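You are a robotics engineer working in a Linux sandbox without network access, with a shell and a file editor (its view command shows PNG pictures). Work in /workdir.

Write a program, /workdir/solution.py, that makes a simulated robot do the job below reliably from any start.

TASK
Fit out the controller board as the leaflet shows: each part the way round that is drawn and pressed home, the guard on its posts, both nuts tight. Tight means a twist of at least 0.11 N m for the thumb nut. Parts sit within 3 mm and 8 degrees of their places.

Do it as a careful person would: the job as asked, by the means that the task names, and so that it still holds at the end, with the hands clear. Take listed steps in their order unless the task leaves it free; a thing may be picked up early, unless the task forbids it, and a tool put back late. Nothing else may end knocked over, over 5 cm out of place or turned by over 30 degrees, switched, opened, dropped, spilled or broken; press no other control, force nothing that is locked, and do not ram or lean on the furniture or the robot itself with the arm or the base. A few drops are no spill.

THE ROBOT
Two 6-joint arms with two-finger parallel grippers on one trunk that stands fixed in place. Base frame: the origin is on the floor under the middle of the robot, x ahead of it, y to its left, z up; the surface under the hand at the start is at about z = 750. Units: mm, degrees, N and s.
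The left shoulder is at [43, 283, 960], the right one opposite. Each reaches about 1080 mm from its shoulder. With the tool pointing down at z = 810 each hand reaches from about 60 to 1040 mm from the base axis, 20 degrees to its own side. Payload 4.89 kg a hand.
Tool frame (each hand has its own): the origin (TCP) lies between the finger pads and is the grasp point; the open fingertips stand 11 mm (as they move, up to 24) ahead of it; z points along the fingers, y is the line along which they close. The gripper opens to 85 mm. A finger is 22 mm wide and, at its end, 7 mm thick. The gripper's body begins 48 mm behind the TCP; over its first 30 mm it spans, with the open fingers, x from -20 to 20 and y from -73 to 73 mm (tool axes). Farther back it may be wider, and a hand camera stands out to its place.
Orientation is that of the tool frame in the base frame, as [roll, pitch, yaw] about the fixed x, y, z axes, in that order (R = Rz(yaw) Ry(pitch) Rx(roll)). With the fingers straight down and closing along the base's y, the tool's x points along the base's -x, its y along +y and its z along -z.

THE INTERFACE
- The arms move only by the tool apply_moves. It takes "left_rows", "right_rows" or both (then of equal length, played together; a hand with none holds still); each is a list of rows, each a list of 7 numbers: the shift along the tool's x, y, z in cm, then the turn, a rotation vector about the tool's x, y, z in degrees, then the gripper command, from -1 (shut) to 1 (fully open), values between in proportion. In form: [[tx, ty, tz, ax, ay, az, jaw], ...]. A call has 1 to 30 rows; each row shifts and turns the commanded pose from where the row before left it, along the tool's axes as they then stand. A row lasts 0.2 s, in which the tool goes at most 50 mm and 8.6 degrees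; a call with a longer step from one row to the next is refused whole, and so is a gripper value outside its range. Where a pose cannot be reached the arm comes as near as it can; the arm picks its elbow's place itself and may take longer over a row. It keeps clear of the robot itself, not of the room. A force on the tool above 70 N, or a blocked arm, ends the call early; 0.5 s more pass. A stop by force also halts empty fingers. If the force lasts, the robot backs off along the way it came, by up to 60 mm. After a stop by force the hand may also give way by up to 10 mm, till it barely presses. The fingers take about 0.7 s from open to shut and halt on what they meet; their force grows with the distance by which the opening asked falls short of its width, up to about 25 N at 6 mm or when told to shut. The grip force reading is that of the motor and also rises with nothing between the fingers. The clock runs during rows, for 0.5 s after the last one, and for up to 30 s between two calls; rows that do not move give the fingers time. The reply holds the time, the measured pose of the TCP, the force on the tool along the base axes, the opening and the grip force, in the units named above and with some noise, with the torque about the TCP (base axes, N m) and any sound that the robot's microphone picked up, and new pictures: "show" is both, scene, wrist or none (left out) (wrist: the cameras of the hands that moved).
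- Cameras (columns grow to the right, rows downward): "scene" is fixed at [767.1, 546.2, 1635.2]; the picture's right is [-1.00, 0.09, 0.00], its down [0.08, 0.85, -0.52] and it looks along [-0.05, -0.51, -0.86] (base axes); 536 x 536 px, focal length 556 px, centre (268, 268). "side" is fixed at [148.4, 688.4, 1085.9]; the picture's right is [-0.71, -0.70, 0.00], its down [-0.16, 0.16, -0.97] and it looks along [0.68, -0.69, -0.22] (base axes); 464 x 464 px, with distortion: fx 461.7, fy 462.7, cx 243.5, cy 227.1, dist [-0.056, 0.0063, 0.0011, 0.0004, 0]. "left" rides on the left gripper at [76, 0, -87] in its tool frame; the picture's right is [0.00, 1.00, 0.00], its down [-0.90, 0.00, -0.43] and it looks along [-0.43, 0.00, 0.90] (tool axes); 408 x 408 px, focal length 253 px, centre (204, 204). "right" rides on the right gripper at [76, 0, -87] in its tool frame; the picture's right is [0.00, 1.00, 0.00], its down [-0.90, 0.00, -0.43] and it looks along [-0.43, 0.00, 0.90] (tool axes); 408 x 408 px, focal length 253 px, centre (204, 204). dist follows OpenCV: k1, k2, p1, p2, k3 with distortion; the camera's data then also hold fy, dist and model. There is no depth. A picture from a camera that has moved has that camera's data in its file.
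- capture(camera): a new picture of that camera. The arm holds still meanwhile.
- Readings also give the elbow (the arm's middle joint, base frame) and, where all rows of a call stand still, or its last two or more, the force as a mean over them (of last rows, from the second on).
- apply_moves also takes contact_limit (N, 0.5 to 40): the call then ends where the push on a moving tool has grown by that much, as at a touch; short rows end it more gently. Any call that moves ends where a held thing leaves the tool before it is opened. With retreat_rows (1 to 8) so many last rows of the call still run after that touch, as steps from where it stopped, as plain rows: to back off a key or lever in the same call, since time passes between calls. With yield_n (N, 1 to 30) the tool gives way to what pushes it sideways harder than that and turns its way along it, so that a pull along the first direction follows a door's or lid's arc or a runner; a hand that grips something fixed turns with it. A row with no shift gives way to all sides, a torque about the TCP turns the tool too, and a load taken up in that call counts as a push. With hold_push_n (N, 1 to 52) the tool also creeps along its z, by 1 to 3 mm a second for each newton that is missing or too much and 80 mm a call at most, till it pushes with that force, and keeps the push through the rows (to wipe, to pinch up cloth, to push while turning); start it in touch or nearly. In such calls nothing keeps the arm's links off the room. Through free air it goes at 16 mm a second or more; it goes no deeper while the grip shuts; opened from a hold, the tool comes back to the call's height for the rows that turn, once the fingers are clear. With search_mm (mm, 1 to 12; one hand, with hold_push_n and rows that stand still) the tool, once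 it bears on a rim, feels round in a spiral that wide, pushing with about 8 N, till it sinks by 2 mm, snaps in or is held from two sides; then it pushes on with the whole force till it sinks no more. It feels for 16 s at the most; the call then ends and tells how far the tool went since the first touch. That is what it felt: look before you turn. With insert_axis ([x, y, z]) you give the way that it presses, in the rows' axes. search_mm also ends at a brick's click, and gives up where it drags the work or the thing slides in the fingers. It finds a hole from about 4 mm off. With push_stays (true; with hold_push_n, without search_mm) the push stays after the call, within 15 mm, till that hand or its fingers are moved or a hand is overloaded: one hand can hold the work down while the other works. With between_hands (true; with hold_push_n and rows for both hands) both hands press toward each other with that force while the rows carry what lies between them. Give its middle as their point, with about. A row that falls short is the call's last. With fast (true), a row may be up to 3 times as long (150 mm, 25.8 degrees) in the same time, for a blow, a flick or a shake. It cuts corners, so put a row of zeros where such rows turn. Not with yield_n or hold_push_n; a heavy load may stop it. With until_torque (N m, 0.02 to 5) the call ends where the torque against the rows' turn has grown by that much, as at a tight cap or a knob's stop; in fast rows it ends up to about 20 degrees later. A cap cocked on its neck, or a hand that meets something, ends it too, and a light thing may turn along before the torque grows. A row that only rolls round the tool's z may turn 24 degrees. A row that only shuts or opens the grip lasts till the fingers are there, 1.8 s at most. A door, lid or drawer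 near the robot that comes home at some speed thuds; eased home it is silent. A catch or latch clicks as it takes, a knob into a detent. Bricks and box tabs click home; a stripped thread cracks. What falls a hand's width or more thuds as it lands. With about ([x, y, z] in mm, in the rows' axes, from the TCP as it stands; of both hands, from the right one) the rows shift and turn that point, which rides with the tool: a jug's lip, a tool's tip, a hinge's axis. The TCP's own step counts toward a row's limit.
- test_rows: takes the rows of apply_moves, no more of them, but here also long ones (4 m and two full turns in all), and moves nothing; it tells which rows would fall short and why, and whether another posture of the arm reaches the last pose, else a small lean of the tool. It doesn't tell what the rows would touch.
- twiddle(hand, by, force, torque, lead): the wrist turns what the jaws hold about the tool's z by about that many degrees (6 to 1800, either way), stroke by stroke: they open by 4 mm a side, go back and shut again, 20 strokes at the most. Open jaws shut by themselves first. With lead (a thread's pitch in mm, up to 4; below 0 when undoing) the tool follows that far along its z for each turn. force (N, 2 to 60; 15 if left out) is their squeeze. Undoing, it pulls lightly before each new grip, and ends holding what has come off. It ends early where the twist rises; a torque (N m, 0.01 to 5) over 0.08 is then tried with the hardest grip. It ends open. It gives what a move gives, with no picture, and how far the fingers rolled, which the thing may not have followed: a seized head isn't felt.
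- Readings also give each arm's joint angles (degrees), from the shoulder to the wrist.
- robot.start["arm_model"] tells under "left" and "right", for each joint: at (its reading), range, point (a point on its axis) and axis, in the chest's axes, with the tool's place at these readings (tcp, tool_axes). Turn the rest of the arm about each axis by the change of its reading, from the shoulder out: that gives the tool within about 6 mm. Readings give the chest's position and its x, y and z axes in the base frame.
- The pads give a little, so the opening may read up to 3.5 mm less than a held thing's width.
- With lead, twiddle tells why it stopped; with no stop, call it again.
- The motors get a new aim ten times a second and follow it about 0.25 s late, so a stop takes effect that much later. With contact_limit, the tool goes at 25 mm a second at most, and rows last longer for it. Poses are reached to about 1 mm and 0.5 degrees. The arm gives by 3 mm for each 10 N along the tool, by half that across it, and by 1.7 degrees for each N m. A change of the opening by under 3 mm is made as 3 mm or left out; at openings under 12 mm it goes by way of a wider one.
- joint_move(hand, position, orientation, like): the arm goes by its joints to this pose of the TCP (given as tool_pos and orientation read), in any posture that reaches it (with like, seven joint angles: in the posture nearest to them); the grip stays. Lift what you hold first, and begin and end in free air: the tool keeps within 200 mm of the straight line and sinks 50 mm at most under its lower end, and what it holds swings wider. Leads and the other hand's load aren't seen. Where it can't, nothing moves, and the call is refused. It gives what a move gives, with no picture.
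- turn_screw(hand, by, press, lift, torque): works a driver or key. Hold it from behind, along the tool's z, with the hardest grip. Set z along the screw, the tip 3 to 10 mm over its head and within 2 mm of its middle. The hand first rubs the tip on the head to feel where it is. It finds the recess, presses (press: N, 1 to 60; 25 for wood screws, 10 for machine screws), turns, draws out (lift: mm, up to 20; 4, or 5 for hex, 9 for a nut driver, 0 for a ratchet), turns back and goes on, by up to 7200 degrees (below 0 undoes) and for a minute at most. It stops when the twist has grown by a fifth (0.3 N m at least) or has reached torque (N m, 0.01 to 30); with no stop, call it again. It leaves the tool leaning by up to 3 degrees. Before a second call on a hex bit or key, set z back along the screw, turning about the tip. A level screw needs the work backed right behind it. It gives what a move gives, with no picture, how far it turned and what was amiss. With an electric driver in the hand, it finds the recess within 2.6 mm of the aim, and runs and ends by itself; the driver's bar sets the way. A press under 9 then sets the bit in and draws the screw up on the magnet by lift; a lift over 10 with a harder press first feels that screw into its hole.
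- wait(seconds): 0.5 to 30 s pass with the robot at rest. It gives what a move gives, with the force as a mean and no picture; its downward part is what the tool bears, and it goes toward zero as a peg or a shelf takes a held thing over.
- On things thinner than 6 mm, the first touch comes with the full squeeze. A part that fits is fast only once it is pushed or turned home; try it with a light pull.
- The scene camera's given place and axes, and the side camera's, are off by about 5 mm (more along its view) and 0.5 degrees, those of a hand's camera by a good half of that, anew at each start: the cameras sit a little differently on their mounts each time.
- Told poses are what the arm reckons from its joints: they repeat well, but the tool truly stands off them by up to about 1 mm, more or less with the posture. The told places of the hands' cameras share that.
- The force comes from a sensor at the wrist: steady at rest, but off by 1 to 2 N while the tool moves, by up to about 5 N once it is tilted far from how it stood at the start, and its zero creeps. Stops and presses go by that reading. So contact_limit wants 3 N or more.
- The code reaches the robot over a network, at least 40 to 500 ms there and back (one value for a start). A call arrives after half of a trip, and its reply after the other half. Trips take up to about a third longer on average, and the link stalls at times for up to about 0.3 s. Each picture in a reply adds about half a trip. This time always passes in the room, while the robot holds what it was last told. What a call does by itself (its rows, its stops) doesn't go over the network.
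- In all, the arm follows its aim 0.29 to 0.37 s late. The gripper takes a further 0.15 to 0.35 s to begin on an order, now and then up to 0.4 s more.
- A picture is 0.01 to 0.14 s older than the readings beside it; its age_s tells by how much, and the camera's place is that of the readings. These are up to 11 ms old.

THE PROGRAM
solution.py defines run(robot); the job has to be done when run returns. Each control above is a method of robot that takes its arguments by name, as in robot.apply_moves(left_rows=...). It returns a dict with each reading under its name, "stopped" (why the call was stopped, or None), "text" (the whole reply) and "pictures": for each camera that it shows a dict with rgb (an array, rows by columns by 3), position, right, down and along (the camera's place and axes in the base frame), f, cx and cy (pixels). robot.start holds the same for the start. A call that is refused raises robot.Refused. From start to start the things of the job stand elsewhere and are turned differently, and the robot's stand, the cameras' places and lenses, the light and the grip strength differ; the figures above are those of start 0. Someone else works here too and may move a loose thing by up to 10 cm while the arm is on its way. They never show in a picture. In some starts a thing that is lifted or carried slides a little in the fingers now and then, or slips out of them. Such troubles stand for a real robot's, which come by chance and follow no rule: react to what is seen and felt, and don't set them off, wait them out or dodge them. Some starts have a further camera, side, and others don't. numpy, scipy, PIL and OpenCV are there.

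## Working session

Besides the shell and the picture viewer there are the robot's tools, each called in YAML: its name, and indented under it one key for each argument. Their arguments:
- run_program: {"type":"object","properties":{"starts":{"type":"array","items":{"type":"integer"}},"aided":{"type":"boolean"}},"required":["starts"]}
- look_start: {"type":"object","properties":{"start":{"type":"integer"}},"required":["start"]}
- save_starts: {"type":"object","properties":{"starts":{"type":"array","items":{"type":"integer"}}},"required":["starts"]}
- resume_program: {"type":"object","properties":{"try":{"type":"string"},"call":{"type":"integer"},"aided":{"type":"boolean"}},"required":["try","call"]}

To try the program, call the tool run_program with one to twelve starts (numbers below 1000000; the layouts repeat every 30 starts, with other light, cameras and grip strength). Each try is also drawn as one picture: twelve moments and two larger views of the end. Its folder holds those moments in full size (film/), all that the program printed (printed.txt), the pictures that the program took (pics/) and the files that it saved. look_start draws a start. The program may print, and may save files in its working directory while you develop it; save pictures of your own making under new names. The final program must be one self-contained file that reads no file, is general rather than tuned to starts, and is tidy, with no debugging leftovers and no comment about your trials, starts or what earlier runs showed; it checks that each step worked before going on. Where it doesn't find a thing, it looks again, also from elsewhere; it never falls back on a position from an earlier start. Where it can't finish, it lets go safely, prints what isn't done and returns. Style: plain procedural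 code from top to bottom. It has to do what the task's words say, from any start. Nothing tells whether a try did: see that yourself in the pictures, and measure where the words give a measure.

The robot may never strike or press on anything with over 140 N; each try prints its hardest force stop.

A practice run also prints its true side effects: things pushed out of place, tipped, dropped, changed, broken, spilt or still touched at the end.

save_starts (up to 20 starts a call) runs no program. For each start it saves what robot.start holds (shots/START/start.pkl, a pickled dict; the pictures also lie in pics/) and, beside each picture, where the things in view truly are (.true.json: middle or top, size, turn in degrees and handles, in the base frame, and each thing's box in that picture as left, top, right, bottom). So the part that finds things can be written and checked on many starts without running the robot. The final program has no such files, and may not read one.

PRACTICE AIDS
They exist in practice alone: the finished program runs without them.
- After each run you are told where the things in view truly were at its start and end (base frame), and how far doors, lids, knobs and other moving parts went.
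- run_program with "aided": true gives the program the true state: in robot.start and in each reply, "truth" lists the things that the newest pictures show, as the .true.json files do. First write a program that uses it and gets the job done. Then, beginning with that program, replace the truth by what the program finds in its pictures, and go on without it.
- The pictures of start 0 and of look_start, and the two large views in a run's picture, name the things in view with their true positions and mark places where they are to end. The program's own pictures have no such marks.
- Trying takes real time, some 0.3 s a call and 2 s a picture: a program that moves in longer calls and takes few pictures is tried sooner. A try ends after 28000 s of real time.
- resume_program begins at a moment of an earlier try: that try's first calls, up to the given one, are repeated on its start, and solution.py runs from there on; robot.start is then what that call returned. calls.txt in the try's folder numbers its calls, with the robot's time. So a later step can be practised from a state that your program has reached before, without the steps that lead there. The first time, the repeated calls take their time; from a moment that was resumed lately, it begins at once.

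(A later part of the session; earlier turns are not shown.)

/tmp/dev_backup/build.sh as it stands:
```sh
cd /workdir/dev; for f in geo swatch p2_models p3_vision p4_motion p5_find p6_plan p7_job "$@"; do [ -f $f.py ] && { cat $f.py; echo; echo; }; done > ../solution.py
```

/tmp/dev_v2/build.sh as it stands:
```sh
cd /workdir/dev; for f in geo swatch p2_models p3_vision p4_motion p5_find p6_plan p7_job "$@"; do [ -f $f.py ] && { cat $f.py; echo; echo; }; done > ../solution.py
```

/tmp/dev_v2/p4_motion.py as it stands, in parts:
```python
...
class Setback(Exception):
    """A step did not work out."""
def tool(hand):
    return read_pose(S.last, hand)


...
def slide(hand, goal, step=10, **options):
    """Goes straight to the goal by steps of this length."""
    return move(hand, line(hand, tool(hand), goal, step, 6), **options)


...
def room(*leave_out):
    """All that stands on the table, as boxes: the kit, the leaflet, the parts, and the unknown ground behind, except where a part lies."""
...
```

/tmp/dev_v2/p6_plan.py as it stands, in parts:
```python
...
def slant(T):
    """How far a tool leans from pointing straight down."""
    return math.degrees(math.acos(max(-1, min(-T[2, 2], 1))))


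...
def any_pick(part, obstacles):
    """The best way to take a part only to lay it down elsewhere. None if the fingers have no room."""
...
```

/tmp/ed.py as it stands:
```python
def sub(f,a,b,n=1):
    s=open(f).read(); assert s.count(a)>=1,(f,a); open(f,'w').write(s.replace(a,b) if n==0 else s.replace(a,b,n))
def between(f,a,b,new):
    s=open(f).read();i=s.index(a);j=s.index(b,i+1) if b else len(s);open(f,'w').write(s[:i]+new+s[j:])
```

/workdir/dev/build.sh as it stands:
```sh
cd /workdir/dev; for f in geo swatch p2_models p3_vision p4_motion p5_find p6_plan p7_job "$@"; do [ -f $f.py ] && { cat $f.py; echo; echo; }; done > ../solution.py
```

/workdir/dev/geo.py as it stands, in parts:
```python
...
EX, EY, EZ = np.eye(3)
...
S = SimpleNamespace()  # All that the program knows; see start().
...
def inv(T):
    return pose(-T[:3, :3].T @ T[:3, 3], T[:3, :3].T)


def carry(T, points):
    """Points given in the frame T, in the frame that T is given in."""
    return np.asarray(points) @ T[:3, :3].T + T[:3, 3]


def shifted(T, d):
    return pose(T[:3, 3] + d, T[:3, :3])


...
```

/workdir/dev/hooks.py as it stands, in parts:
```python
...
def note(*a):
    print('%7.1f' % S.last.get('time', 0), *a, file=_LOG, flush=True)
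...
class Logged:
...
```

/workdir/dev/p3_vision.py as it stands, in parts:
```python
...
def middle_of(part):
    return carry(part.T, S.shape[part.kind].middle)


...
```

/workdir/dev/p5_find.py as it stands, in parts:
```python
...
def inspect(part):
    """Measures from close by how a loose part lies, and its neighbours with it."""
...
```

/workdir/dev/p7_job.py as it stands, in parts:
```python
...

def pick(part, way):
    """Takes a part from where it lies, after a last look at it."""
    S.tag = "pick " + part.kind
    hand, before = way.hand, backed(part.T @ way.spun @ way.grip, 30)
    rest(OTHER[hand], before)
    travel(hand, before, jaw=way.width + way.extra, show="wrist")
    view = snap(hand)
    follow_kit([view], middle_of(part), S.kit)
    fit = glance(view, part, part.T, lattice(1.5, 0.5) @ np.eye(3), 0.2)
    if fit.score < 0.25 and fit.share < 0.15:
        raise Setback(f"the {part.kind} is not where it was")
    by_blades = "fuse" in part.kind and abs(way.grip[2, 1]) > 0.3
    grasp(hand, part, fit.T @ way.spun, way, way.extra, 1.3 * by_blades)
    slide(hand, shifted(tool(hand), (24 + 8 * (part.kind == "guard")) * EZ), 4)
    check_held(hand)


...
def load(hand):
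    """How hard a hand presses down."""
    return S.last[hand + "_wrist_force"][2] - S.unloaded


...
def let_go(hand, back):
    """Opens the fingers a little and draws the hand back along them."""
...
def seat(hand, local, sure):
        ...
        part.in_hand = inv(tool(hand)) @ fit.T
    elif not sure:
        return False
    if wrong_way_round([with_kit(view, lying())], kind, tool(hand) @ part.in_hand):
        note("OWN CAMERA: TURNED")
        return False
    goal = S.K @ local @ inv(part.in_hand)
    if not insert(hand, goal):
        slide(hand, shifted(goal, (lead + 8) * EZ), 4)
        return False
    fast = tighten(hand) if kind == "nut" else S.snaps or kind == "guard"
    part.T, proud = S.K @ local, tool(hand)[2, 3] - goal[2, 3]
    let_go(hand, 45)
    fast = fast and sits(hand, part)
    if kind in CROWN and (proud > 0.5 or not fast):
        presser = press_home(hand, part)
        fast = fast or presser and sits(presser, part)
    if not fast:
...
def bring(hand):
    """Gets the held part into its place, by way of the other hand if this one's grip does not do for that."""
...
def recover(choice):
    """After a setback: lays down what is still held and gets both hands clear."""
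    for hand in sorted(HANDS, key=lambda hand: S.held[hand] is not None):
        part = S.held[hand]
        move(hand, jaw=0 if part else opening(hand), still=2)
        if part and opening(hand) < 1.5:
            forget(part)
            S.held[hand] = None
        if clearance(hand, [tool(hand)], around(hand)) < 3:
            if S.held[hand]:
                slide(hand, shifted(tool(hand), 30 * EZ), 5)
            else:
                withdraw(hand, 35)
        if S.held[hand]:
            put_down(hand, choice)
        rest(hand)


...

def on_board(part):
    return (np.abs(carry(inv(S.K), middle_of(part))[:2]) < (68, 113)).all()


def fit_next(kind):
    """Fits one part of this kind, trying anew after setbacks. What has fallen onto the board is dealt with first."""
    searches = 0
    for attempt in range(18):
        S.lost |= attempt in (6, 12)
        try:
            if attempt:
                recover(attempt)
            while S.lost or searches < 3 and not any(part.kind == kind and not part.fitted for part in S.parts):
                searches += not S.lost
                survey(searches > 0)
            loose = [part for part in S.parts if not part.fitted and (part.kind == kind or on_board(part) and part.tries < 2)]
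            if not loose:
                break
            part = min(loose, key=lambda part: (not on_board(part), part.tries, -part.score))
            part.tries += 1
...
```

```bash
cd /workdir/dev; export OMP_NUM_THREADS=1; python - <<'E'
exec(open('/tmp/ed.py').read())
sub('p7_job.py','''def pick(part, way):''','''def on_board(part):
    return (np.abs(carry(inv(S.K), middle_of(part))[:2]) < (68, 113)).all()


def lift(hand, rise):
    """Lifts the held part. If it hangs fast in the board, which would come with it, it is let go again."""
    part, start, unloaded = S.held[hand], tool(hand), min(S.last[hand + "_wrist_force"][2], 0)
    part.T = start @ part.in_hand
    if on_board(part):
        slide(hand, shifted(start, 7 * EZ), 2, still=2)
        note("lift", unloaded, S.last[hand + "_wrist_force"], tool(hand)[:3, 3] - start[:3, 3])
        if S.last[hand + "_wrist_force"][2] < unloaded - 4:
            slide(hand, start, 2)
            let_go(hand, 45)
            raise Setback(f"the {part.kind} hangs fast")
    slide(hand, shifted(start, rise * EZ), 4)


def pick(part, way):''')
sub('p7_job.py','''def on_board(part):
    return (np.abs(carry(inv(S.K), middle_of(part))[:2]) < (68, 113)).all()


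def fit_next''','def fit_next')
sub('p7_job.py','''    slide(hand, shifted(tool(hand), (24 + 8 * (part.kind == "guard")) * EZ), 4)
''','''    lift(hand, 24 + 8 * (part.kind == "guard"))
''')
sub('p7_job.py','''        slide(hand, shifted(goal, (lead + 8) * EZ), 4)
        return False''','''        lift(hand, 10)
        return False''')
sub('p7_job.py','''                slide(hand, shifted(tool(hand), 30 * EZ), 5)
''','''                lift(hand, 30)
''')
E
cd ..; grep -n "=====\|SEATED\|DOUBT" runs/021_start98/log.txt runs/021_start131/log.txt runs/021_start161/log.txt| cut -c1-160 | head -50; ls runs/021_start98; cat runs/021_start98/calls.txt | sed -n 55,70p | cut -c1-150;  sed -n 55,70p runs/021_start98/moves.txt | cut -c1-100
```

```text
runs/021_start98/log.txt:3:   50.3 ===== driver call 14
runs/021_start98/log.txt:27:  189.4 SEATED driver ('driver module', [876.0, 68.0, 782.0], -90.0, 1) wanted [875.75  68.95 780.79]
runs/021_start98/log.txt:28:  189.4 ===== driver call 64
runs/021_start98/log.txt:46:  243.0 SEATED driver ('driver module', [876.0, 28.0, 781.0], -90.0, 0) wanted [876.2   28.1  781.04]
runs/021_start98/log.txt:47:  243.0 ===== driver call 90
runs/021_start98/log.txt:69:  329.4 SEATED driver ('driver module', [877.0, -12.0, 781.0], -90.0, 0) wanted [876.15 -11.2  780.84]
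runs/021_start98/log.txt:70:  329.4 ===== flip knob call 130
runs/021_start98/log.txt:85:  453.0 ===== knob call 177
runs/021_start98/log.txt:112:  611.4 SEATED knob ('speed knob', [830.0, -92.0, 784.0], -19.0, 0) wanted [830.14 -91.4  784.  ]
runs/021_start98/log.txt:113:  611.4 ===== flip nut call 229
runs/021_start98/log.txt:130:  786.7 ===== nut call 285
runs/021_start98/log.txt:165: 1134.6 SEATED nut ('thumb nut', [877.0, 103.0, 808.0], -71.0, 0) wanted [877.23 102.89 803.89]
runs/021_start131/log.txt:3:   52.8 ===== driver call 14
runs/021_start131/log.txt:26:  217.8 SEATED driver ('driver module', [726.0, 118.0, 782.0], -90.0, 0) wanted [726.86 117.3  780.65]
runs/021_start131/log.txt:27:  217.8 ===== driver call 66
runs/021_start131/log.txt:50:  303.5 SEATED driver ('driver module', [727.0, 78.0, 782.0], -90.0, 1) wanted [726.89  77.54 780.63]
runs/021_start131/log.txt:51:  303.5 ===== driver call 100
runs/021_start131/log.txt:73:  401.4 SEATED driver ('driver module', [726.0, 38.0, 782.0], -90.0, 0) wanted [726.69  37.72 780.92]
runs/021_start131/log.txt:74:  401.4 ===== flip knob call 140
runs/021_start131/log.txt:103:  652.7 ===== knob call 227
runs/021_start131/log.txt:123:  748.3 SEATED knob ('speed knob', [680.0, -42.0, 784.0], -17.0, 0) wanted [680.2  -41.99 782.11]
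runs/021_start131/log.txt:124:  748.3 ===== flip nut call 256
runs/021_start131/log.txt:142:  922.1 ===== nut call 312
runs/021_start131/log.txt:178: 1355.9 SEATED nut ('thumb nut', [726.0, 149.0, 808.0], 23.0, 0) wanted [726.56 148.66 803.12]
runs/021_start161/log.txt:3:   53.6 ===== driver call 14
runs/021_start161/log.txt:26:  217.4 SEATED driver ('driver module', [727.0, 118.0, 782.0], -90.0, 0) wanted [726.61 117.54 781.92]
runs/021_start161/log.txt:27:  217.4 ===== driver call 66
runs/021_start161/log.txt:49:  314.6 SEATED driver ('driver module', [727.0, 78.0, 782.0], -90.0, 1) wanted [726.71  78.13 782.07]
runs/021_start161/log.txt:50:  314.6 ===== driver call 107
runs/021_start161/log.txt:55:  364.9 DOUBT 0.22 0.52 False False
runs/021_start161/log.txt:74:  430.4 SEATED driver ('driver module', [727.0, 38.0, 782.0], -90.0, 4) wanted [726.61  38.04 781.07]
runs/021_start161/log.txt:75:  430.4 ===== flip knob call 151
runs/021_start161/log.txt:90:  560.4 ===== knob call 198
runs/021_start161/log.txt:113:  689.2 SEATED knob ('speed knob', [681.0, -42.0, 784.0], 98.0, 0) wanted [680.86 -41.65 784.08]
runs/021_start161/log.txt:114:  689.2 ===== flip nut call 238
runs/021_start161/log.txt:131:  863.5 ===== nut call 291
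at130.pkl
at14.pkl
at177.pkl
at229.pkl
at285.pkl
at64.pkl
at90.pkl
calls.txt
end.pkl
film
film.png
fits.pkl
later.pkl
log.txt
moves.txt
pics
printed.txt
solution.py
state.pkl
views.pkl
55 177.3 s apply_moves
56 178.4 s apply_moves
57 179.5 s apply_moves
58 180.6 s apply_moves
59 181.8 s apply_moves
60 182.9 s apply_moves
61 184.0 s apply_moves
62 185.8 s apply_moves
63 187.9 s apply_moves
64 189.4 s apply_moves
65 193.6 s apply_moves
66 196.9 s apply_moves
67 198.7 s apply_moves
68 200.4 s apply_moves
69 208.5 s apply_moves
70 210.4 s apply_moves
55 177.3 cpu 0.0 apply_m right 2  [873.5, 68.5, 812.6] [180.0, 14.9, -179.8] [-1.6, -1.6, 13.6] 10.1
56 178.4 cpu 0.0 apply_m right 2  [873.7, 68.8, 811.6] [180.0, 15.0, -179.9] [-0.8, -1.3, 14.2] 10.1
57 179.5 cpu 0.0 apply_m right 2  [873.8, 68.7, 809.0] [179.9, 15.0, -179.9] [-1.3, -1.5, 12.6] 10.1
58 180.6 cpu 0.0 apply_m right 2  [873.8, 68.7, 809.0] [179.9, 15.0, -179.9] [-1.7, -1.9, 15.3] 10.1
59 181.8 cpu 0.0 apply_m right 2  [873.8, 68.7, 809.0] [179.9, 15.0, -179.9] [-2.4, -1.9, 17.6] 10.1
60 182.9 cpu 0.0 apply_m right 2  [873.8, 68.7, 809.0] [179.9, 14.9, -179.9] [-0.3, -0.8, 8.9] 10.1 
61 184.0 cpu 0.0 apply_m right 2  [873.9, 68.7, 809.1] [179.9, 14.9, -179.9] [2.2, -0.6, 3.7] 10.1 
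62 185.8 cpu 0.0 apply_m right 1  [873.8, 68.6, 809.0] [179.9, 15.0, -179.9] [1.1, 0.5, 0.8] 18.5 
63 187.9 cpu 0.0 apply_m right 7  [862.2, 69.2, 851.1] [179.9, 15.0, -179.9] [1.4, 0.9, 0.6] 18.5 
64 189.4 cpu 0.0 apply_m right 1 {'show': 'wrist'} [862.2, 69.2, 851.1] [179.9, 15.0, -179.9] [1.1, 
65 193.6 cpu 0.8 apply_m right 13  [678.7, -398.9, 952.1] [-179.9, -0.1, 179.7] [0.4, 0.6, 0.6] 45.1
66 196.9 cpu 0.0 apply_m left 13 {'show': 'wrist'} [902.5, 218.9, 804.7] [-180.0, 0.1, 89.8] [-0.2, 
67 198.7 cpu 0.1 apply_m left 4 {'show': 'wrist'} [803.6, 219.2, 805.0] [179.8, 0.1, 89.9] [0.0, 0.3
68 200.4 cpu 0.1 apply_m left 4 {'show': 'wrist'} [853.0, 295.2, 816.6] [-179.8, -0.3, 90.4] [0.2, 0
69 208.5 cpu 4.8 apply_m left 13 {'show': 'wrist'} [854.7, 285.7, 823.9] [-179.9, -0.2, -179.9] [-0.
70 210.4 cpu 0.5 apply_m left 3  [855.0, 284.7, 816.1] [-179.9, -0.2, -179.9] [-0.3, 0.5, -0.4] 19.9
```

```bash
cd /workdir; cp dev/r_test.py /tmp/r_test_flip.py; cat > dev/r_test.py <<'E'
def run(robot):
    try:
        robot.start['pictures'] = {**robot.start['pictures'], **robot.capture(camera='left')['pictures']}
        start(Logged(robot))
        vars(S).update(pickle.load(open('/workdir/runs/021_start98/at90.pkl','rb'))); S.lost = False
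        for part in [p for p in S.parts if p.fitted][::-1]:
            part.fitted = False
            try:
                inspect(part)
                way = any_pick(part, room(part))
                note('WAY', way.hand, way.width, slant(part.T @ way.grip), way.rough)
                pick(part, way)
                note('PULLED OUT')
                bring(way.hand)
            except Setback as e:
                note('SETBACK', e); recover(0)
                inspect(part); part.fitted = True
        recover(0)
    except Exception: note(traceback.format_exc()); print(traceback.format_exc()[-300:])
E
bash dev/build.sh hooks r_test
```

```text
(no output)
```

resume_program:
  try: "021_start98"
  call: 90
  aided: true

```text
start 98: the program ran to its end; ended at 347 s after 41 calls; force stops 0; side effects: none; picture: runs/022_start98/film.png
truly, at the start (base frame, mm): driver guard middle [865.0, -275.0, 768.0], turned 0.0 degrees; processor module middle [808.0, 226.0, 763.0], turned 65.0 degrees; display module middle [959.0, 308.0, 759.0], turned -17.0 degrees; driver module middle [814.0, 285.0, 761.0], turned -95.0 degrees; driver module middle [893.0, 299.0, 761.0], turned -113.0 degrees; driver module middle [854.0, 285.0, 771.0], turned -90.0 degrees; terminal plug middle [768.0, -32.0, 760.0], turned 75.0 degrees; terminal plug middle [974.0, 201.0, 756.0], turned -91.0 degrees; terminal plug middle [902.0, 255.0, 760.0], turned -77.0 degrees; red fuse middle [858.0, -198.0, 757.0], turned 30.0 degrees; blue fuse middle [767.0, -318.0, 757.0], turned -80.0 degrees; relay middle [815.0, -213.0, 762.0], turned -178.0 degrees; relay middle [926.0, -227.0, 762.0], turned -48.0 degrees; speed knob middle [745.0, -88.0, 761.0],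 turned 132.0 degrees; thumb nut middle [740.0, 8.0, 756.0], turned -167.0 degrees; thumb nut middle [760.0, -168.0, 760.0], turned 72.0 degrees
truly, at the end (base frame, mm): driver guard middle [865.0, -275.0, 768.0], turned 0.0 degrees; processor module middle [808.0, 227.0, 763.0], turned 67.0 degrees; display module middle [961.0, 307.0, 759.0], turned -18.0 degrees; driver module middle [815.0, 285.0, 761.0], turned -95.0 degrees; driver module middle [759.0, 82.0, 786.0], turned -84.0 degrees; driver module middle [764.0, 43.0, 788.0], turned -83.0 degrees; terminal plug middle [757.0, -29.0, 760.0], turned 73.0 degrees; terminal plug middle [974.0, 201.0, 756.0], turned -91.0 degrees; terminal plug middle [902.0, 255.0, 760.0], turned -77.0 degrees; red fuse middle [858.0, -198.0, 757.0], turned 55.0 degrees; blue fuse middle [767.0, -318.0, 757.0], turned -88.0 degrees; relay middle [815.0, -213.0, 762.0], turned -178.0 degrees; relay middle [926.0, -227.0, 762.0], turned -48.0 degrees; speed knob middle [723.0, -114.0, 758.0], turned 109.0 degrees; thumb nut middle [740.0, 8.0, 757.0], turned -167.0 degrees; thumb nut middle [760.0, -168.0, 760.0], turned 72.0 degrees
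tion occurred:

Traceback (most recent call last):
  File "solution.py", line 2096, in run
    inspect(part); part.fitted = True
    ~~~~~~~^^^^^^
  File "solution.py", line 1239, in inspect
    raise Setback(f"the {part.kind} is not where it was")
<run_path>.Setback: the driver is not where it was
```

```bash
cd /workdir; cut -c1-220 runs/022_start98/log.txt | head -50; cut -c1-220 runs/022_start98/moves.txt | sed -n 5,28p
```

```text
  252.8 inspect driver left [876.53  27.92 781.05] moved [ 0.24 -0.19  0.06] 1.7 tilt 1.7 score 0.64 0.23 ('driver module', [876.0, 28.0, 781.0], -90.0, 0)
  252.8 WAY left 10.2 14.755478527506533 False
  265.9 glance driver [0.1  0.25 0.05] 0.0 score 0.79 0.32
  274.4 shut 10.3 10.2 24.1 [0.0, 1.4, -1.3]
  276.3 lift -1.3 [-0.2, 1.5, -6.3] [-0.3  0.5  7.2]
  282.3 SETBACK the driver hangs fast
  293.8 inspect driver left [876.39  27.94 781.81] moved [-0.3  -0.14  0.93] 1.1 tilt 2.4 score 0.75 0.26 ('driver module', [877.0, 28.0, 782.0], -90.0, 1)
  302.9 inspect driver left [876.63  68.51 781.7 ] moved [0.09 0.44 0.77] 1.3 tilt 0.0 score 0.67 0.23 ('driver module', [877.0, 68.0, 782.0], -90.0, 1)
  302.9 WAY left 10.2 0.0009685918089626807 False
  316.1 glance driver [ 0.09 -0.26  0.04] 0.0 score 0.79 0.28
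  324.4 shut 10.3 10.2 16.9 [-0.1, 1.1, -0.7]
  326.4 lift -0.7 [-1.0, 0.1, -4.2] [0.2 0.6 5.4]
  328.3 PULLED OUT
  328.3 SETBACK the other hand cannot take the driver
  334.4 put down [770.41 100.15 765.53] [-0.17  0.85 23.02]
  347.2 kit [-0.37 -0.23 -0.06] [-0.   -0.   -0.04] 0.19
  347.2 inspect driver left [762.72  45.73 776.27] moved [ -7.32 -54.19  10.81] 29.7 tilt 26.8 score 0.44 0.16 ('driver module', [764.0, 43.0, 788.0], -83.0, 6)
  347.2 Traceback (most recent call last):
  File "solution.py", line 2093, in run
    bring(way.hand)
    ~~~~~^^^^^^^^^^
  File "solution.py", line 1924, in bring
    hand_over(hand)
    ~~~~~~~~~^^^^^^
  File "solution.py", line 1713, in hand_over
    raise Setback(f"the other hand cannot take the {part.kind}")
<run_path>.Setback: the other hand cannot take the driver

During handling of the above exception, another exception occurred:

Traceback (most recent call last):
  File "solution.py", line 2096, in run
    inspect(part); part.fitted = True
    ~~~~~~~^^^^^^
  File "solution.py", line 1239, in inspect
    raise Setback(f"the {part.kind} is not where it was")
<run_path>.Setback: the driver is not where it was

5 267.8 cpu 0.6 apply_m left 3  [868.2, 29.4, 828.0] [-178.2, 14.7, -179.6] [0.5, 2.2, -2.1] 19.9 
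6 271.5 cpu 0.0 apply_m left 15 {'contact_limit': 5} [873.1, 28.7, 806.8] [-178.5, 15.1, 179.8] [0.9, 1.4, -1.4] 20.4 
7 273.1 cpu 0.0 apply_m left 2  [873.8, 28.9, 807.0] [-178.4, 15.1, 179.8] [-1.2, -0.2, 0.3] 10.3 
8 274.4 cpu 0.0 apply_m left 2  [873.8, 28.9, 807.0] [-178.4, 15.1, 179.8] [0.0, 1.4, -1.3] 10.3 
9 276.3 cpu 0.0 apply_m left 6  [873.5, 29.4, 814.2] [-178.5, 15.0, 179.8] [-0.2, 1.5, -6.3] 10.3 
10 278.0 cpu 0.0 apply_m left 5  [874.2, 28.8, 807.7] [-178.5, 15.0, 179.8] [-1.1, 1.2, -1.6] 10.3 
11 280.2 cpu 0.0 apply_m left 1  [874.2, 28.8, 807.8] [-178.4, 15.0, 179.8] [0.4, 1.3, -1.3] 18.5 
12 282.3 cpu 0.0 apply_m left 7  [862.5, 30.5, 850.3] [-178.4, 15.0, 179.8] [1.6, 1.8, -2.1] 18.5 
13 283.4 cpu 0.0 apply_m left 2  [862.5, 30.4, 850.1] [-178.4, 15.0, 179.8] [1.4, 1.9, -2.2] 18.5 
14 286.4 cpu 0.0 apply_m left 11  [678.8, 398.7, 950.6] [-180.0, -0.1, -179.9] [0.2, 0.5, -1.6] 18.5 
15 287.5 cpu 0.0 apply_m right 2  [678.3, -398.8, 951.4] [-179.9, -0.1, 179.7] [0.4, 0.0, -0.4] 45.1 
16 290.5 cpu 0.1 apply_m left 11 {'show': 'wrist'} [938.0, 81.8, 820.8] [-175.5, 8.7, -179.5] [-0.1, 0.6, -1.0] 84.7 
17 292.1 cpu 0.1 apply_m left 4 {'show': 'wrist'} [927.9, -14.8, 840.5] [-171.3, 18.3, -178.4] [1.2, 3.2, -1.6] 84.7 
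18 293.8 cpu 0.1 apply_m left 4 {'show': 'wrist'} [868.3, 27.9, 827.6] [-179.8, -0.2, -179.8] [0.1, 0.8, -0.4] 84.7 
19 299.6 cpu 2.4 apply_m left 13 {'show': 'wrist'} [915.8, 6.7, 833.1] [166.1, 5.7, 88.8] [0.3, 1.9, -2.2] 84.7 
20 301.3 cpu 0.1 apply_m left 4 {'show': 'wrist'} [826.7, 1.2, 815.0] [179.9, 0.3, 90.5] [-0.7, 0.5, -0.9] 84.7 
21 302.9 cpu 0.1 apply_m left 4 {'show': 'wrist'} [876.6, 76.0, 815.2] [-179.7, -0.1, 90.0] [-0.6, 0.2, -0.6] 84.7 
22 310.0 cpu 5.2 apply_m left 5  [876.5, 76.1, 840.5] [-179.8, -0.1, 90.0] [-1.1, -0.1, -1.2] 84.7 
23 311.9 cpu 0.0 apply_m left 2  [876.5, 76.2, 840.3] [-179.8, -0.1, 90.0] [-1.1, -0.2, -1.2] 19.9 
24 316.1 cpu 0.0 apply_m left 17 {'show': 'wrist'} [879.8, 68.7, 835.5] [180.0, 0.0, -178.7] [-1.6, 0.6, -0.7] 19.9 
25 318.1 cpu 0.6 apply_m left 3  [878.8, 67.7, 827.1] [180.0, 0.0, -178.7] [-0.7, 0.4, 0.1] 19.9 
26 321.8 cpu 0.0 apply_m left 15 {'contact_limit': 5} [879.6, 68.7, 805.8] [180.0, 0.0, -178.7] [-0.2, 0.7, -0.9] 19.9 
27 323.3 cpu 0.0 apply_m left 2  [879.6, 68.4, 805.9] [-179.9, 0.0, -178.7] [-1.0, 1.1, 0.0] 10.3 
28 324.4 cpu 0.0 apply_m left 2  [879.6, 68.4, 805.9] [-179.9, 0.0, -178.7] [-0.1, 1.1, -0.7] 10.3 
```

View /workdir/runs/022_start98/film.png

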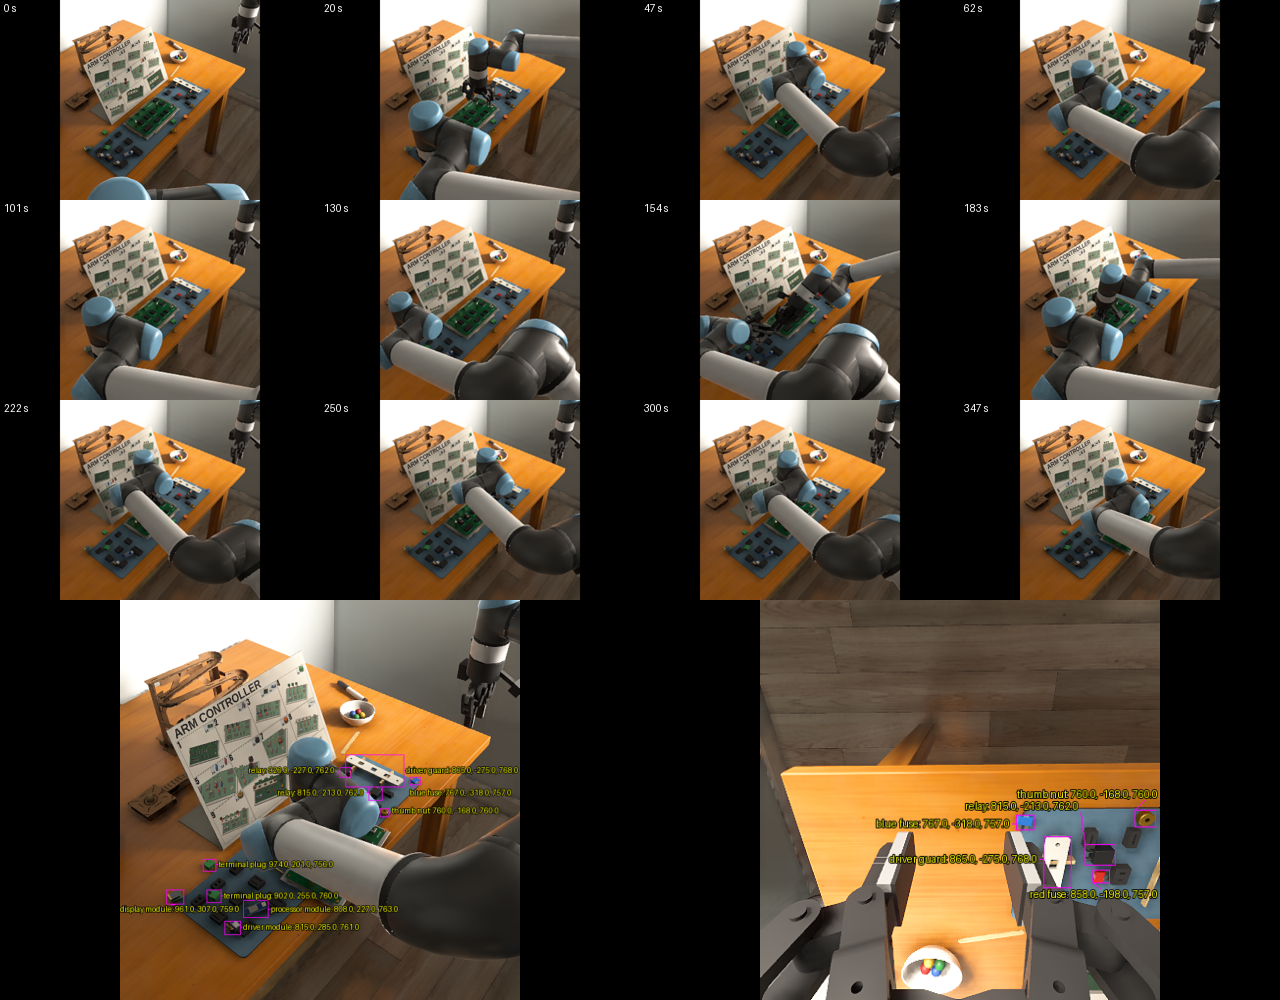

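```bash
cd /workdir; cut -c1-200 runs/022_start98/moves.txt | sed -n 26,36p; python - <<'E'
import glob,re,numpy as np,ast
d=[];d2=[]
for f in glob.glob('runs/01[78]*/moves.txt'):
    L=[l for l in open(f) if l[0].isdigit()]
    rec=[]
    for l in L:
        m=re.findall(r'\[[-\d., ]+\]',l.split('}')[-1])
        w=l.split()
        if len(m)>=3: rec.append((w[5],int(w[6]) if w[6].isdigit() else 0,*[np.array(ast.literal_eval(x)) for x in m[:3]],'contact_limit' in l,l))
    for i in range(1,len(rec)-4):
        a=rec[i:i+4]
        if a[0][5] and a[1][1]==2 and a[2][1]==2 and len({r[0] for r in a})==1 and 20<a[3][2][2]-a[2][2][2]<35 and 'left the tool' not in a[3][6]:
            d.append((a[3][4][2]-a[2][4][2],a[3][4][2]-rec[i-1][4][2],a[3][4][2]-min(a[2][4][2],0),a[3][4][2]-min(a[2][4][2],rec[i-1][4][2])))
d=np.array(d);print(len(d));print(np.percentile(d,[0,1,5,25,50,75,95,99,100],axis=0).round(1))
E
```

```text
26 321.8 cpu 0.0 apply_m left 15 {'contact_limit': 5} [879.6, 68.7, 805.8] [180.0, 0.0, -178.7] [-0.2, 0.7, -0.9] 19.9 
27 323.3 cpu 0.0 apply_m left 2  [879.6, 68.4, 805.9] [-179.9, 0.0, -178.7] [-1.0, 1.1, 0.0] 10.3 
28 324.4 cpu 0.0 apply_m left 2  [879.6, 68.4, 805.9] [-179.9, 0.0, -178.7] [-0.1, 1.1, -0.7] 10.3 
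29 326.4 cpu 0.0 apply_m left 6  [879.8, 69.0, 811.3] [-179.9, -0.1, -178.7] [-1.0, 0.1, -4.2] 10.3 
30 328.3 cpu 0.0 apply_m left 6  [879.8, 67.7, 831.1] [-180.0, 0.0, -178.8] [-0.4, 0.3, -4.0] 10.3 
31 330.2 cpu 0.7 apply_m right 2  [678.9, -398.4, 951.4] [-179.9, -0.2, 179.7] [0.1, 0.4, -0.1] 45.1 
32 331.3 cpu 0.0 apply_m left 2  [879.8, 67.7, 831.1] [-180.0, 0.0, -178.8] [-0.7, 0.4, -4.1] 10.3 
33 333.0 cpu 0.2 apply_m left 4  [772.8, 100.5, 817.2] [179.9, 0.1, -179.8] [0.4, 0.0, -2.8] 10.3 
34 334.4 cpu 0.0 apply_m left 18 {'contact_limit': 4} [773.4, 101.0, 812.6] [179.8, 0.1, -179.9] [0.0, 0.7, -2.3] 10.3 stopped in row 4 (left hand): the force on the tool changed by as much as was ask
35 335.7 cpu 0.0 apply_m left 1  [773.4, 101.1, 812.8] [-179.8, 0.4, -179.9] [-0.6, 0.4, -0.9] 18.5 
36 337.8 cpu 0.0 apply_m left 7  [773.8, 100.7, 857.7] [-179.8, 0.4, -179.9] [-0.6, -0.3, -1.4] 18.5 
430
[[-6.4 -1.9 -2.8 -1.6]
 [-4.  -1.5 -1.3 -1.4]
 [-1.9 -1.4 -1.2 -1.2]
 [-1.2 -1.  -0.7 -0.9]
 [-0.8 -0.7 -0.4 -0.6]
 [-0.5 -0.4  0.  -0.3]
 [-0.1  0.   0.8  0. ]
 [ 0.2  0.3  1.2  0.4]
 [ 0.5  0.5  1.7  0.5]]
```

```bash
cd /workdir; sed -i 's/\[2\] < unloaded - 4:/[2] < unloaded - 2.3:/' dev/p7_job.py; grep -n "unloaded - " dev/p7_job.py; sed -i 's/for part in \[p for p in S.parts if p.fitted\]\[::-1\]:/for part in [p for p in S.parts if p.fitted] * 2:/' dev/r_test.py; bash dev/build.sh hooks r_test
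```

```text
44:        if S.last[hand + "_wrist_force"][2] < unloaded - 2.3:
```

resume_program:
  try: "021_start98"
  call: 90
  aided: true

```text
start 98: the program ran to its end; ended at 469 s after 83 calls; force stops 0; side effects: none; picture: runs/023_start98/film.png
truly, at the start (base frame, mm): driver guard middle [865.0, -275.0, 768.0], turned 0.0 degrees; processor module middle [808.0, 226.0, 763.0], turned 65.0 degrees; display module middle [959.0, 308.0, 759.0], turned -17.0 degrees; driver module middle [814.0, 285.0, 761.0], turned -95.0 degrees; driver module middle [893.0, 299.0, 761.0], turned -113.0 degrees; driver module middle [854.0, 285.0, 771.0], turned -90.0 degrees; terminal plug middle [768.0, -32.0, 760.0], turned 75.0 degrees; terminal plug middle [974.0, 201.0, 756.0], turned -91.0 degrees; terminal plug middle [902.0, 255.0, 760.0], turned -77.0 degrees; red fuse middle [858.0, -198.0, 757.0], turned 30.0 degrees; blue fuse middle [767.0, -318.0, 757.0], turned -80.0 degrees; relay middle [815.0, -213.0, 762.0], turned -178.0 degrees; relay middle [926.0, -227.0, 762.0], turned -48.0 degrees; speed knob middle [745.0, -88.0, 761.0], turned 132.0 degrees; thumb nut middle [740.0, 8.0, 756.0], turned -167.0 degrees; thumb nut middle [760.0, -168.0, 760.0], turned 72.0 degrees
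truly, at the end (base frame, mm): driver guard middle [865.0, -275.0, 768.0], turned 0.0 degrees; processor module middle [808.0, 227.0, 763.0], turned 67.0 degrees; display module middle [961.0, 307.0, 759.0], turned -18.0 degrees; driver module middle [815.0, 285.0, 761.0], turned -95.0 degrees; driver module middle [877.0, 69.0, 787.0], turned -90.0 degrees; driver module middle [877.0, 29.0, 786.0], turned -90.0 degrees; terminal plug middle [769.0, -32.0, 760.0], turned 75.0 degrees; terminal plug middle [974.0, 201.0, 756.0], turned -91.0 degrees; terminal plug middle [902.0, 255.0, 760.0], turned -77.0 degrees; red fuse middle [858.0, -198.0, 757.0], turned 28.0 degrees; blue fuse middle [767.0, -318.0, 757.0], turned -77.0 degrees; relay middle [815.0, -213.0, 762.0], turned -178.0 degrees; relay middle [926.0, -227.0, 762.0], turned -48.0 degrees; speed knob middle [746.0, -88.0, 761.0], turned 132.0 degrees; thumb nut middle [740.0, 8.0, 756.0], turned -167.0 degrees; thumb nut middle [760.0, -168.0, 760.0], turned 72.0 degrees
```

```bash
cd /workdir; cut -c1-200 runs/023_start98/log.txt | grep -v glance; cut -c1-140 runs/023_start98/moves.txt | awk '$4<9' | sed -n '9,14p;29,34p'; ls runs/023_start98/pics | tail -4
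```

```text
  252.1 inspect driver left [876.32  67.52 781.3 ] moved [ 0.02 -0.24  0.26] 4.8 tilt 4.8 score 0.71 0.27 ('driver module', [877.0, 68.0, 782.0], -90.0, 1)
  252.1 WAY left 10.2 4.7678387245398675 False
  273.9 shut 10.3 10.2 19.1 [0.8, -0.2, 1.2]
  275.8 lift 0 [-0.5, -0.5, -4.4] [-0.3 -0.4  4.8]
  281.2 SETBACK the driver hangs fast
  293.7 inspect driver left [876.43  68.3  781.79] moved [-0.06  0.11  0.56] 1.8 tilt 6.2 score 0.75 0.28 ('driver module', [877.0, 69.0, 782.0], -91.0, 3)
  308.5 inspect driver left [876.94  28.33 781.35] moved [ 0.44 -0.13  0.4 ] 0.4 tilt 0.0 score 0.61 0.24 ('driver module', [877.0, 28.0, 781.0], -90.0, 0)
  308.5 WAY left 10.2 14.999624992496981 False
  330.0 shut 10.1 10.2 24.1 [-0.3, 1.8, -0.7]
  332.0 lift -0.7 [0.5, 1.2, -6.4] [-0.1 -0.3  6.6]
  338.0 SETBACK the driver hangs fast
  352.1 inspect driver left [876.74  28.47 784.11] moved [0.29 0.09 2.22] 1.5 tilt 1.6 score 0.62 0.23 ('driver module', [877.0, 28.0, 785.0], -90.0, 0)
  363.1 inspect driver left [876.78  69.11 785.57] moved [0.36 0.62 2.5 ] 6.3 tilt 0.0 score 0.6 0.21 ('driver module', [877.0, 69.0, 785.0], -90.0, 2)
  363.1 WAY left 10.2 0.00040857774716817333 False
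  386.9 shut 10.3 10.2 24.4 [-0.6, 0.5, 0.2]
  388.9 lift 0 [-1.3, -1.2, -5.0] [-0.1 -0.5  5.7]
  393.9 SETBACK the driver hangs fast
  405.6 inspect driver left [876.6   68.95 785.62] moved [0.02 0.38 1.25] 6.5 tilt 6.7 score 0.72 0.26 ('driver module', [877.0, 69.0, 787.0], -89.0, 1)
  416.2 kit [ 0.47  0.52 -0.59] [-0.01  0.    0.11] 0.18
  416.2 kit [ 0.47  0.52 -0.59] [-0.01  0.    0.11] 0.18
  416.2 inspect driver left [876.51  28.99 785.13] moved [-0.06  1.19  1.59] 0.6 tilt 1.6 score 0.74 0.26 ('driver module', [877.0, 29.0, 785.0], -90.0, 1)
  416.2 WAY left 10.2 14.18267814786312 False
  424.7 kit [ 0.78  0.72 -0.25] [-0.01  0.    0.13] 0.23
  433.7 shut 10.3 10.2 24.0 [0.3, 1.9, -0.7]
  435.6 lift -0.7 [-0.7, -0.3, -6.6] [0.6 0.6 5.4]
  441.4 SETBACK the driver hangs fast
  455.2 inspect driver left [876.83  28.95 785.51] moved [ 0.59 -0.2  -0.05] 0.7 tilt 2.0 score 0.64 0.25 ('driver module', [877.0, 29.0, 786.0], -90.0, 0)
9 272.6 cpu 0.0 apply_m left 2  [880.7, 70.0, 805.1] [-175.7, -2.3, 179.4] [-0.5, 0.5, 2.6] 10.3 
10 273.9 cpu 0.0 apply_m left 2  [880.7, 70.1, 805.1] [-175.7, -2.3, 179.4] [0.8, -0.2, 1.2] 10.3 
11 275.8 cpu 0.0 apply_m left 6  [880.4, 69.7, 809.9] [-175.7, -2.3, 179.3] [-0.5, -0.5, -4.4] 10.3 
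12 277.4 cpu 0.0 apply_m left 4  [881.1, 70.5, 805.5] [-175.7, -2.4, 179.4] [-0.9, 1.4, -3.9] 10.3 
13 279.1 cpu 0.0 apply_m left 1  [881.1, 70.4, 806.4] [-175.7, -2.4, 179.4] [-0.5, 1.1, -0.9] 18.5 
14 281.2 cpu 0.0 apply_m left 7  [882.8, 73.6, 851.0] [-175.7, -2.4, 179.4] [-0.2, 0.2, -0.5] 18.5 
29 328.5 cpu 0.0 apply_m left 2  [874.2, 28.1, 807.7] [179.8, 14.7, 179.8] [0.0, 1.7, -1.0] 10.3 
30 330.0 cpu 0.0 apply_m left 2  [874.2, 28.1, 807.7] [179.8, 14.7, 179.8] [-0.3, 1.8, -0.7] 10.1 
31 332.0 cpu 0.0 apply_m left 6  [874.1, 27.8, 814.3] [179.8, 14.6, 179.8] [0.5, 1.2, -6.4] 10.1 
32 333.7 cpu 0.0 apply_m left 5  [874.2, 28.4, 810.6] [179.8, 14.7, 179.8] [-0.1, 1.8, 2.3] 10.1 
33 335.9 cpu 0.0 apply_m left 1  [874.2, 28.3, 810.7] [179.8, 14.7, 179.8] [0.9, 1.6, -0.6] 18.5 
34 338.0 cpu 0.0 apply_m left 7  [862.3, 28.3, 851.3] [179.8, 14.6, 179.8] [0.7, 1.6, -1.9] 18.5 
206_left.json
206_left.png
207_left.json
207_left.png
```

```bash
cd /workdir/dev; python - <<'E'
exec(open('/tmp/ed.py').read())
sub('p7_job.py','''    if on_board(part):
        slide(hand, shifted(start, 7 * EZ), 2, still=2)
''','''    for height in (3.5, 7) if on_board(part) else ():
        slide(hand, shifted(start, height * EZ), 2, still=2)
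''')
E
cd ..; bash dev/build.sh hooks r_test
```

```text
(no output)
```

resume_program:
  try: "021_start98"
  call: 90
  aided: true

```text
start 98: the program ran to its end; ended at 468 s after 85 calls; force stops 0; side effects: none; picture: runs/024_start98/film.png
truly, at the start (base frame, mm): driver guard middle [865.0, -275.0, 768.0], turned 0.0 degrees; processor module middle [808.0, 226.0, 763.0], turned 65.0 degrees; display module middle [959.0, 308.0, 759.0], turned -17.0 degrees; driver module middle [814.0, 285.0, 761.0], turned -95.0 degrees; driver module middle [893.0, 299.0, 761.0], turned -113.0 degrees; driver module middle [854.0, 285.0, 771.0], turned -90.0 degrees; terminal plug middle [768.0, -32.0, 760.0], turned 75.0 degrees; terminal plug middle [974.0, 201.0, 756.0], turned -91.0 degrees; terminal plug middle [902.0, 255.0, 760.0], turned -77.0 degrees; red fuse middle [858.0, -198.0, 757.0], turned 30.0 degrees; blue fuse middle [767.0, -318.0, 757.0], turned -80.0 degrees; relay middle [815.0, -213.0, 762.0], turned -178.0 degrees; relay middle [926.0, -227.0, 762.0], turned -48.0 degrees; speed knob middle [745.0, -88.0, 761.0], turned 132.0 degrees; thumb nut middle [740.0, 8.0, 756.0], turned -167.0 degrees; thumb nut middle [760.0, -168.0, 760.0], turned 72.0 degrees
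truly, at the end (base frame, mm): driver guard middle [865.0, -275.0, 768.0], turned 0.0 degrees; processor module middle [808.0, 227.0, 763.0], turned 67.0 degrees; display module middle [961.0, 307.0, 759.0], turned -18.0 degrees; driver module middle [815.0, 285.0, 761.0], turned -95.0 degrees; driver module middle [877.0, 69.0, 782.0], turned -89.0 degrees; driver module middle [877.0, 29.0, 782.0], turned -90.0 degrees; terminal plug middle [769.0, -32.0, 760.0], turned 75.0 degrees; terminal plug middle [974.0, 201.0, 756.0], turned -91.0 degrees; terminal plug middle [902.0, 255.0, 760.0], turned -77.0 degrees; red fuse middle [858.0, -198.0, 757.0], turned 27.0 degrees; blue fuse middle [767.0, -318.0, 757.0], turned -77.0 degrees; relay middle [815.0, -213.0, 762.0], turned -178.0 degrees; relay middle [926.0, -227.0, 762.0], turned -48.0 degrees; speed knob middle [746.0, -88.0, 761.0], turned 132.0 degrees; thumb nut middle [740.0, 8.0, 756.0], turned -167.0 degrees; thumb nut middle [760.0, -168.0, 760.0], turned 72.0 degrees
```

```bash
cd /workdir; cut -c1-200 runs/024_start98/log.txt | grep -v glance
```

```text
  252.4 inspect driver left [876.31  67.51 781.64] moved [ 0.09 -0.33  0.6 ] 4.8 tilt 4.8 score 0.73 0.28 ('driver module', [877.0, 68.0, 782.0], -90.0, 1)
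  252.4 WAY left 10.2 4.75804633048848 False
  274.4 shut 10.3 10.2 18.6 [-0.5, -0.4, -0.4]
  275.9 lift -0.4 [-0.8, 0.3, -3.9] [ 0.  -0.1  1.7]
  280.5 SETBACK the driver hangs fast
  292.8 inspect driver left [876.43  68.18 781.89] moved [0.09 0.19 0.4 ] 2.6 tilt 6.9 score 0.76 0.3 ('driver module', [877.0, 68.0, 782.0], -91.0, 3)
  306.6 inspect driver left [876.3   28.01 781.32] moved [ 0.07 -0.09  0.34] 2.0 tilt 1.8 score 0.64 0.25 ('driver module', [876.0, 28.0, 781.0], -90.0, 0)
  306.6 WAY left 10.2 13.66024000848785 False
  328.3 shut 10.3 10.2 23.7 [0.0, 1.4, -1.5]
  329.8 lift -1.5 [-0.4, 0.8, -5.1] [0.3 0.  1.3]
  334.6 SETBACK the driver hangs fast
  348.6 inspect driver left [876.75  28.64 781.54] moved [0.29 0.42 0.29] 1.9 tilt 0.0 score 0.65 0.24 ('driver module', [877.0, 28.0, 782.0], -90.0, 0)
  359.8 inspect driver left [876.47  69.46 782.07] moved [-0.03  0.6   0.19] 7.1 tilt 0.0 score 0.63 0.22 ('driver module', [877.0, 69.0, 782.0], -91.0, 3)
  359.8 WAY left 10.2 0.0003221895598613178 False
  382.5 shut 10.3 10.2 25.9 [-0.1, 0.8, -0.1]
  384.1 lift -0.1 [-1.3, -0.6, -4.2] [0.  0.  1.9]
  388.6 SETBACK the driver hangs fast
  400.3 inspect driver left [876.48  68.55 781.57] moved [ 0.08 -0.19 -0.33] 8.6 tilt 8.7 score 0.74 0.28 ('driver module', [877.0, 69.0, 782.0], -89.0, 2)
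  413.9 inspect driver left [876.77  28.69 781.73] moved [ 0.02 -0.03  0.18] 1.2 tilt 1.1 score 0.63 0.25 ('driver module', [877.0, 28.0, 782.0], -90.0, 0)
  413.9 WAY left 10.2 14.654610058980099 False
  435.4 shut 10.3 10.2 17.9 [1.0, 1.5, -1.0]
  436.9 lift -1.0 [-1.3, 1.6, -6.0] [ 0.  -0.1  1.2]
  442.2 SETBACK the driver hangs fast
  456.1 inspect driver left [876.9   28.7  781.61] moved [0.52 0.16 0.23] 1.1 tilt 1.9 score 0.63 0.24 ('driver module', [877.0, 29.0, 782.0], -90.0, 1)
```

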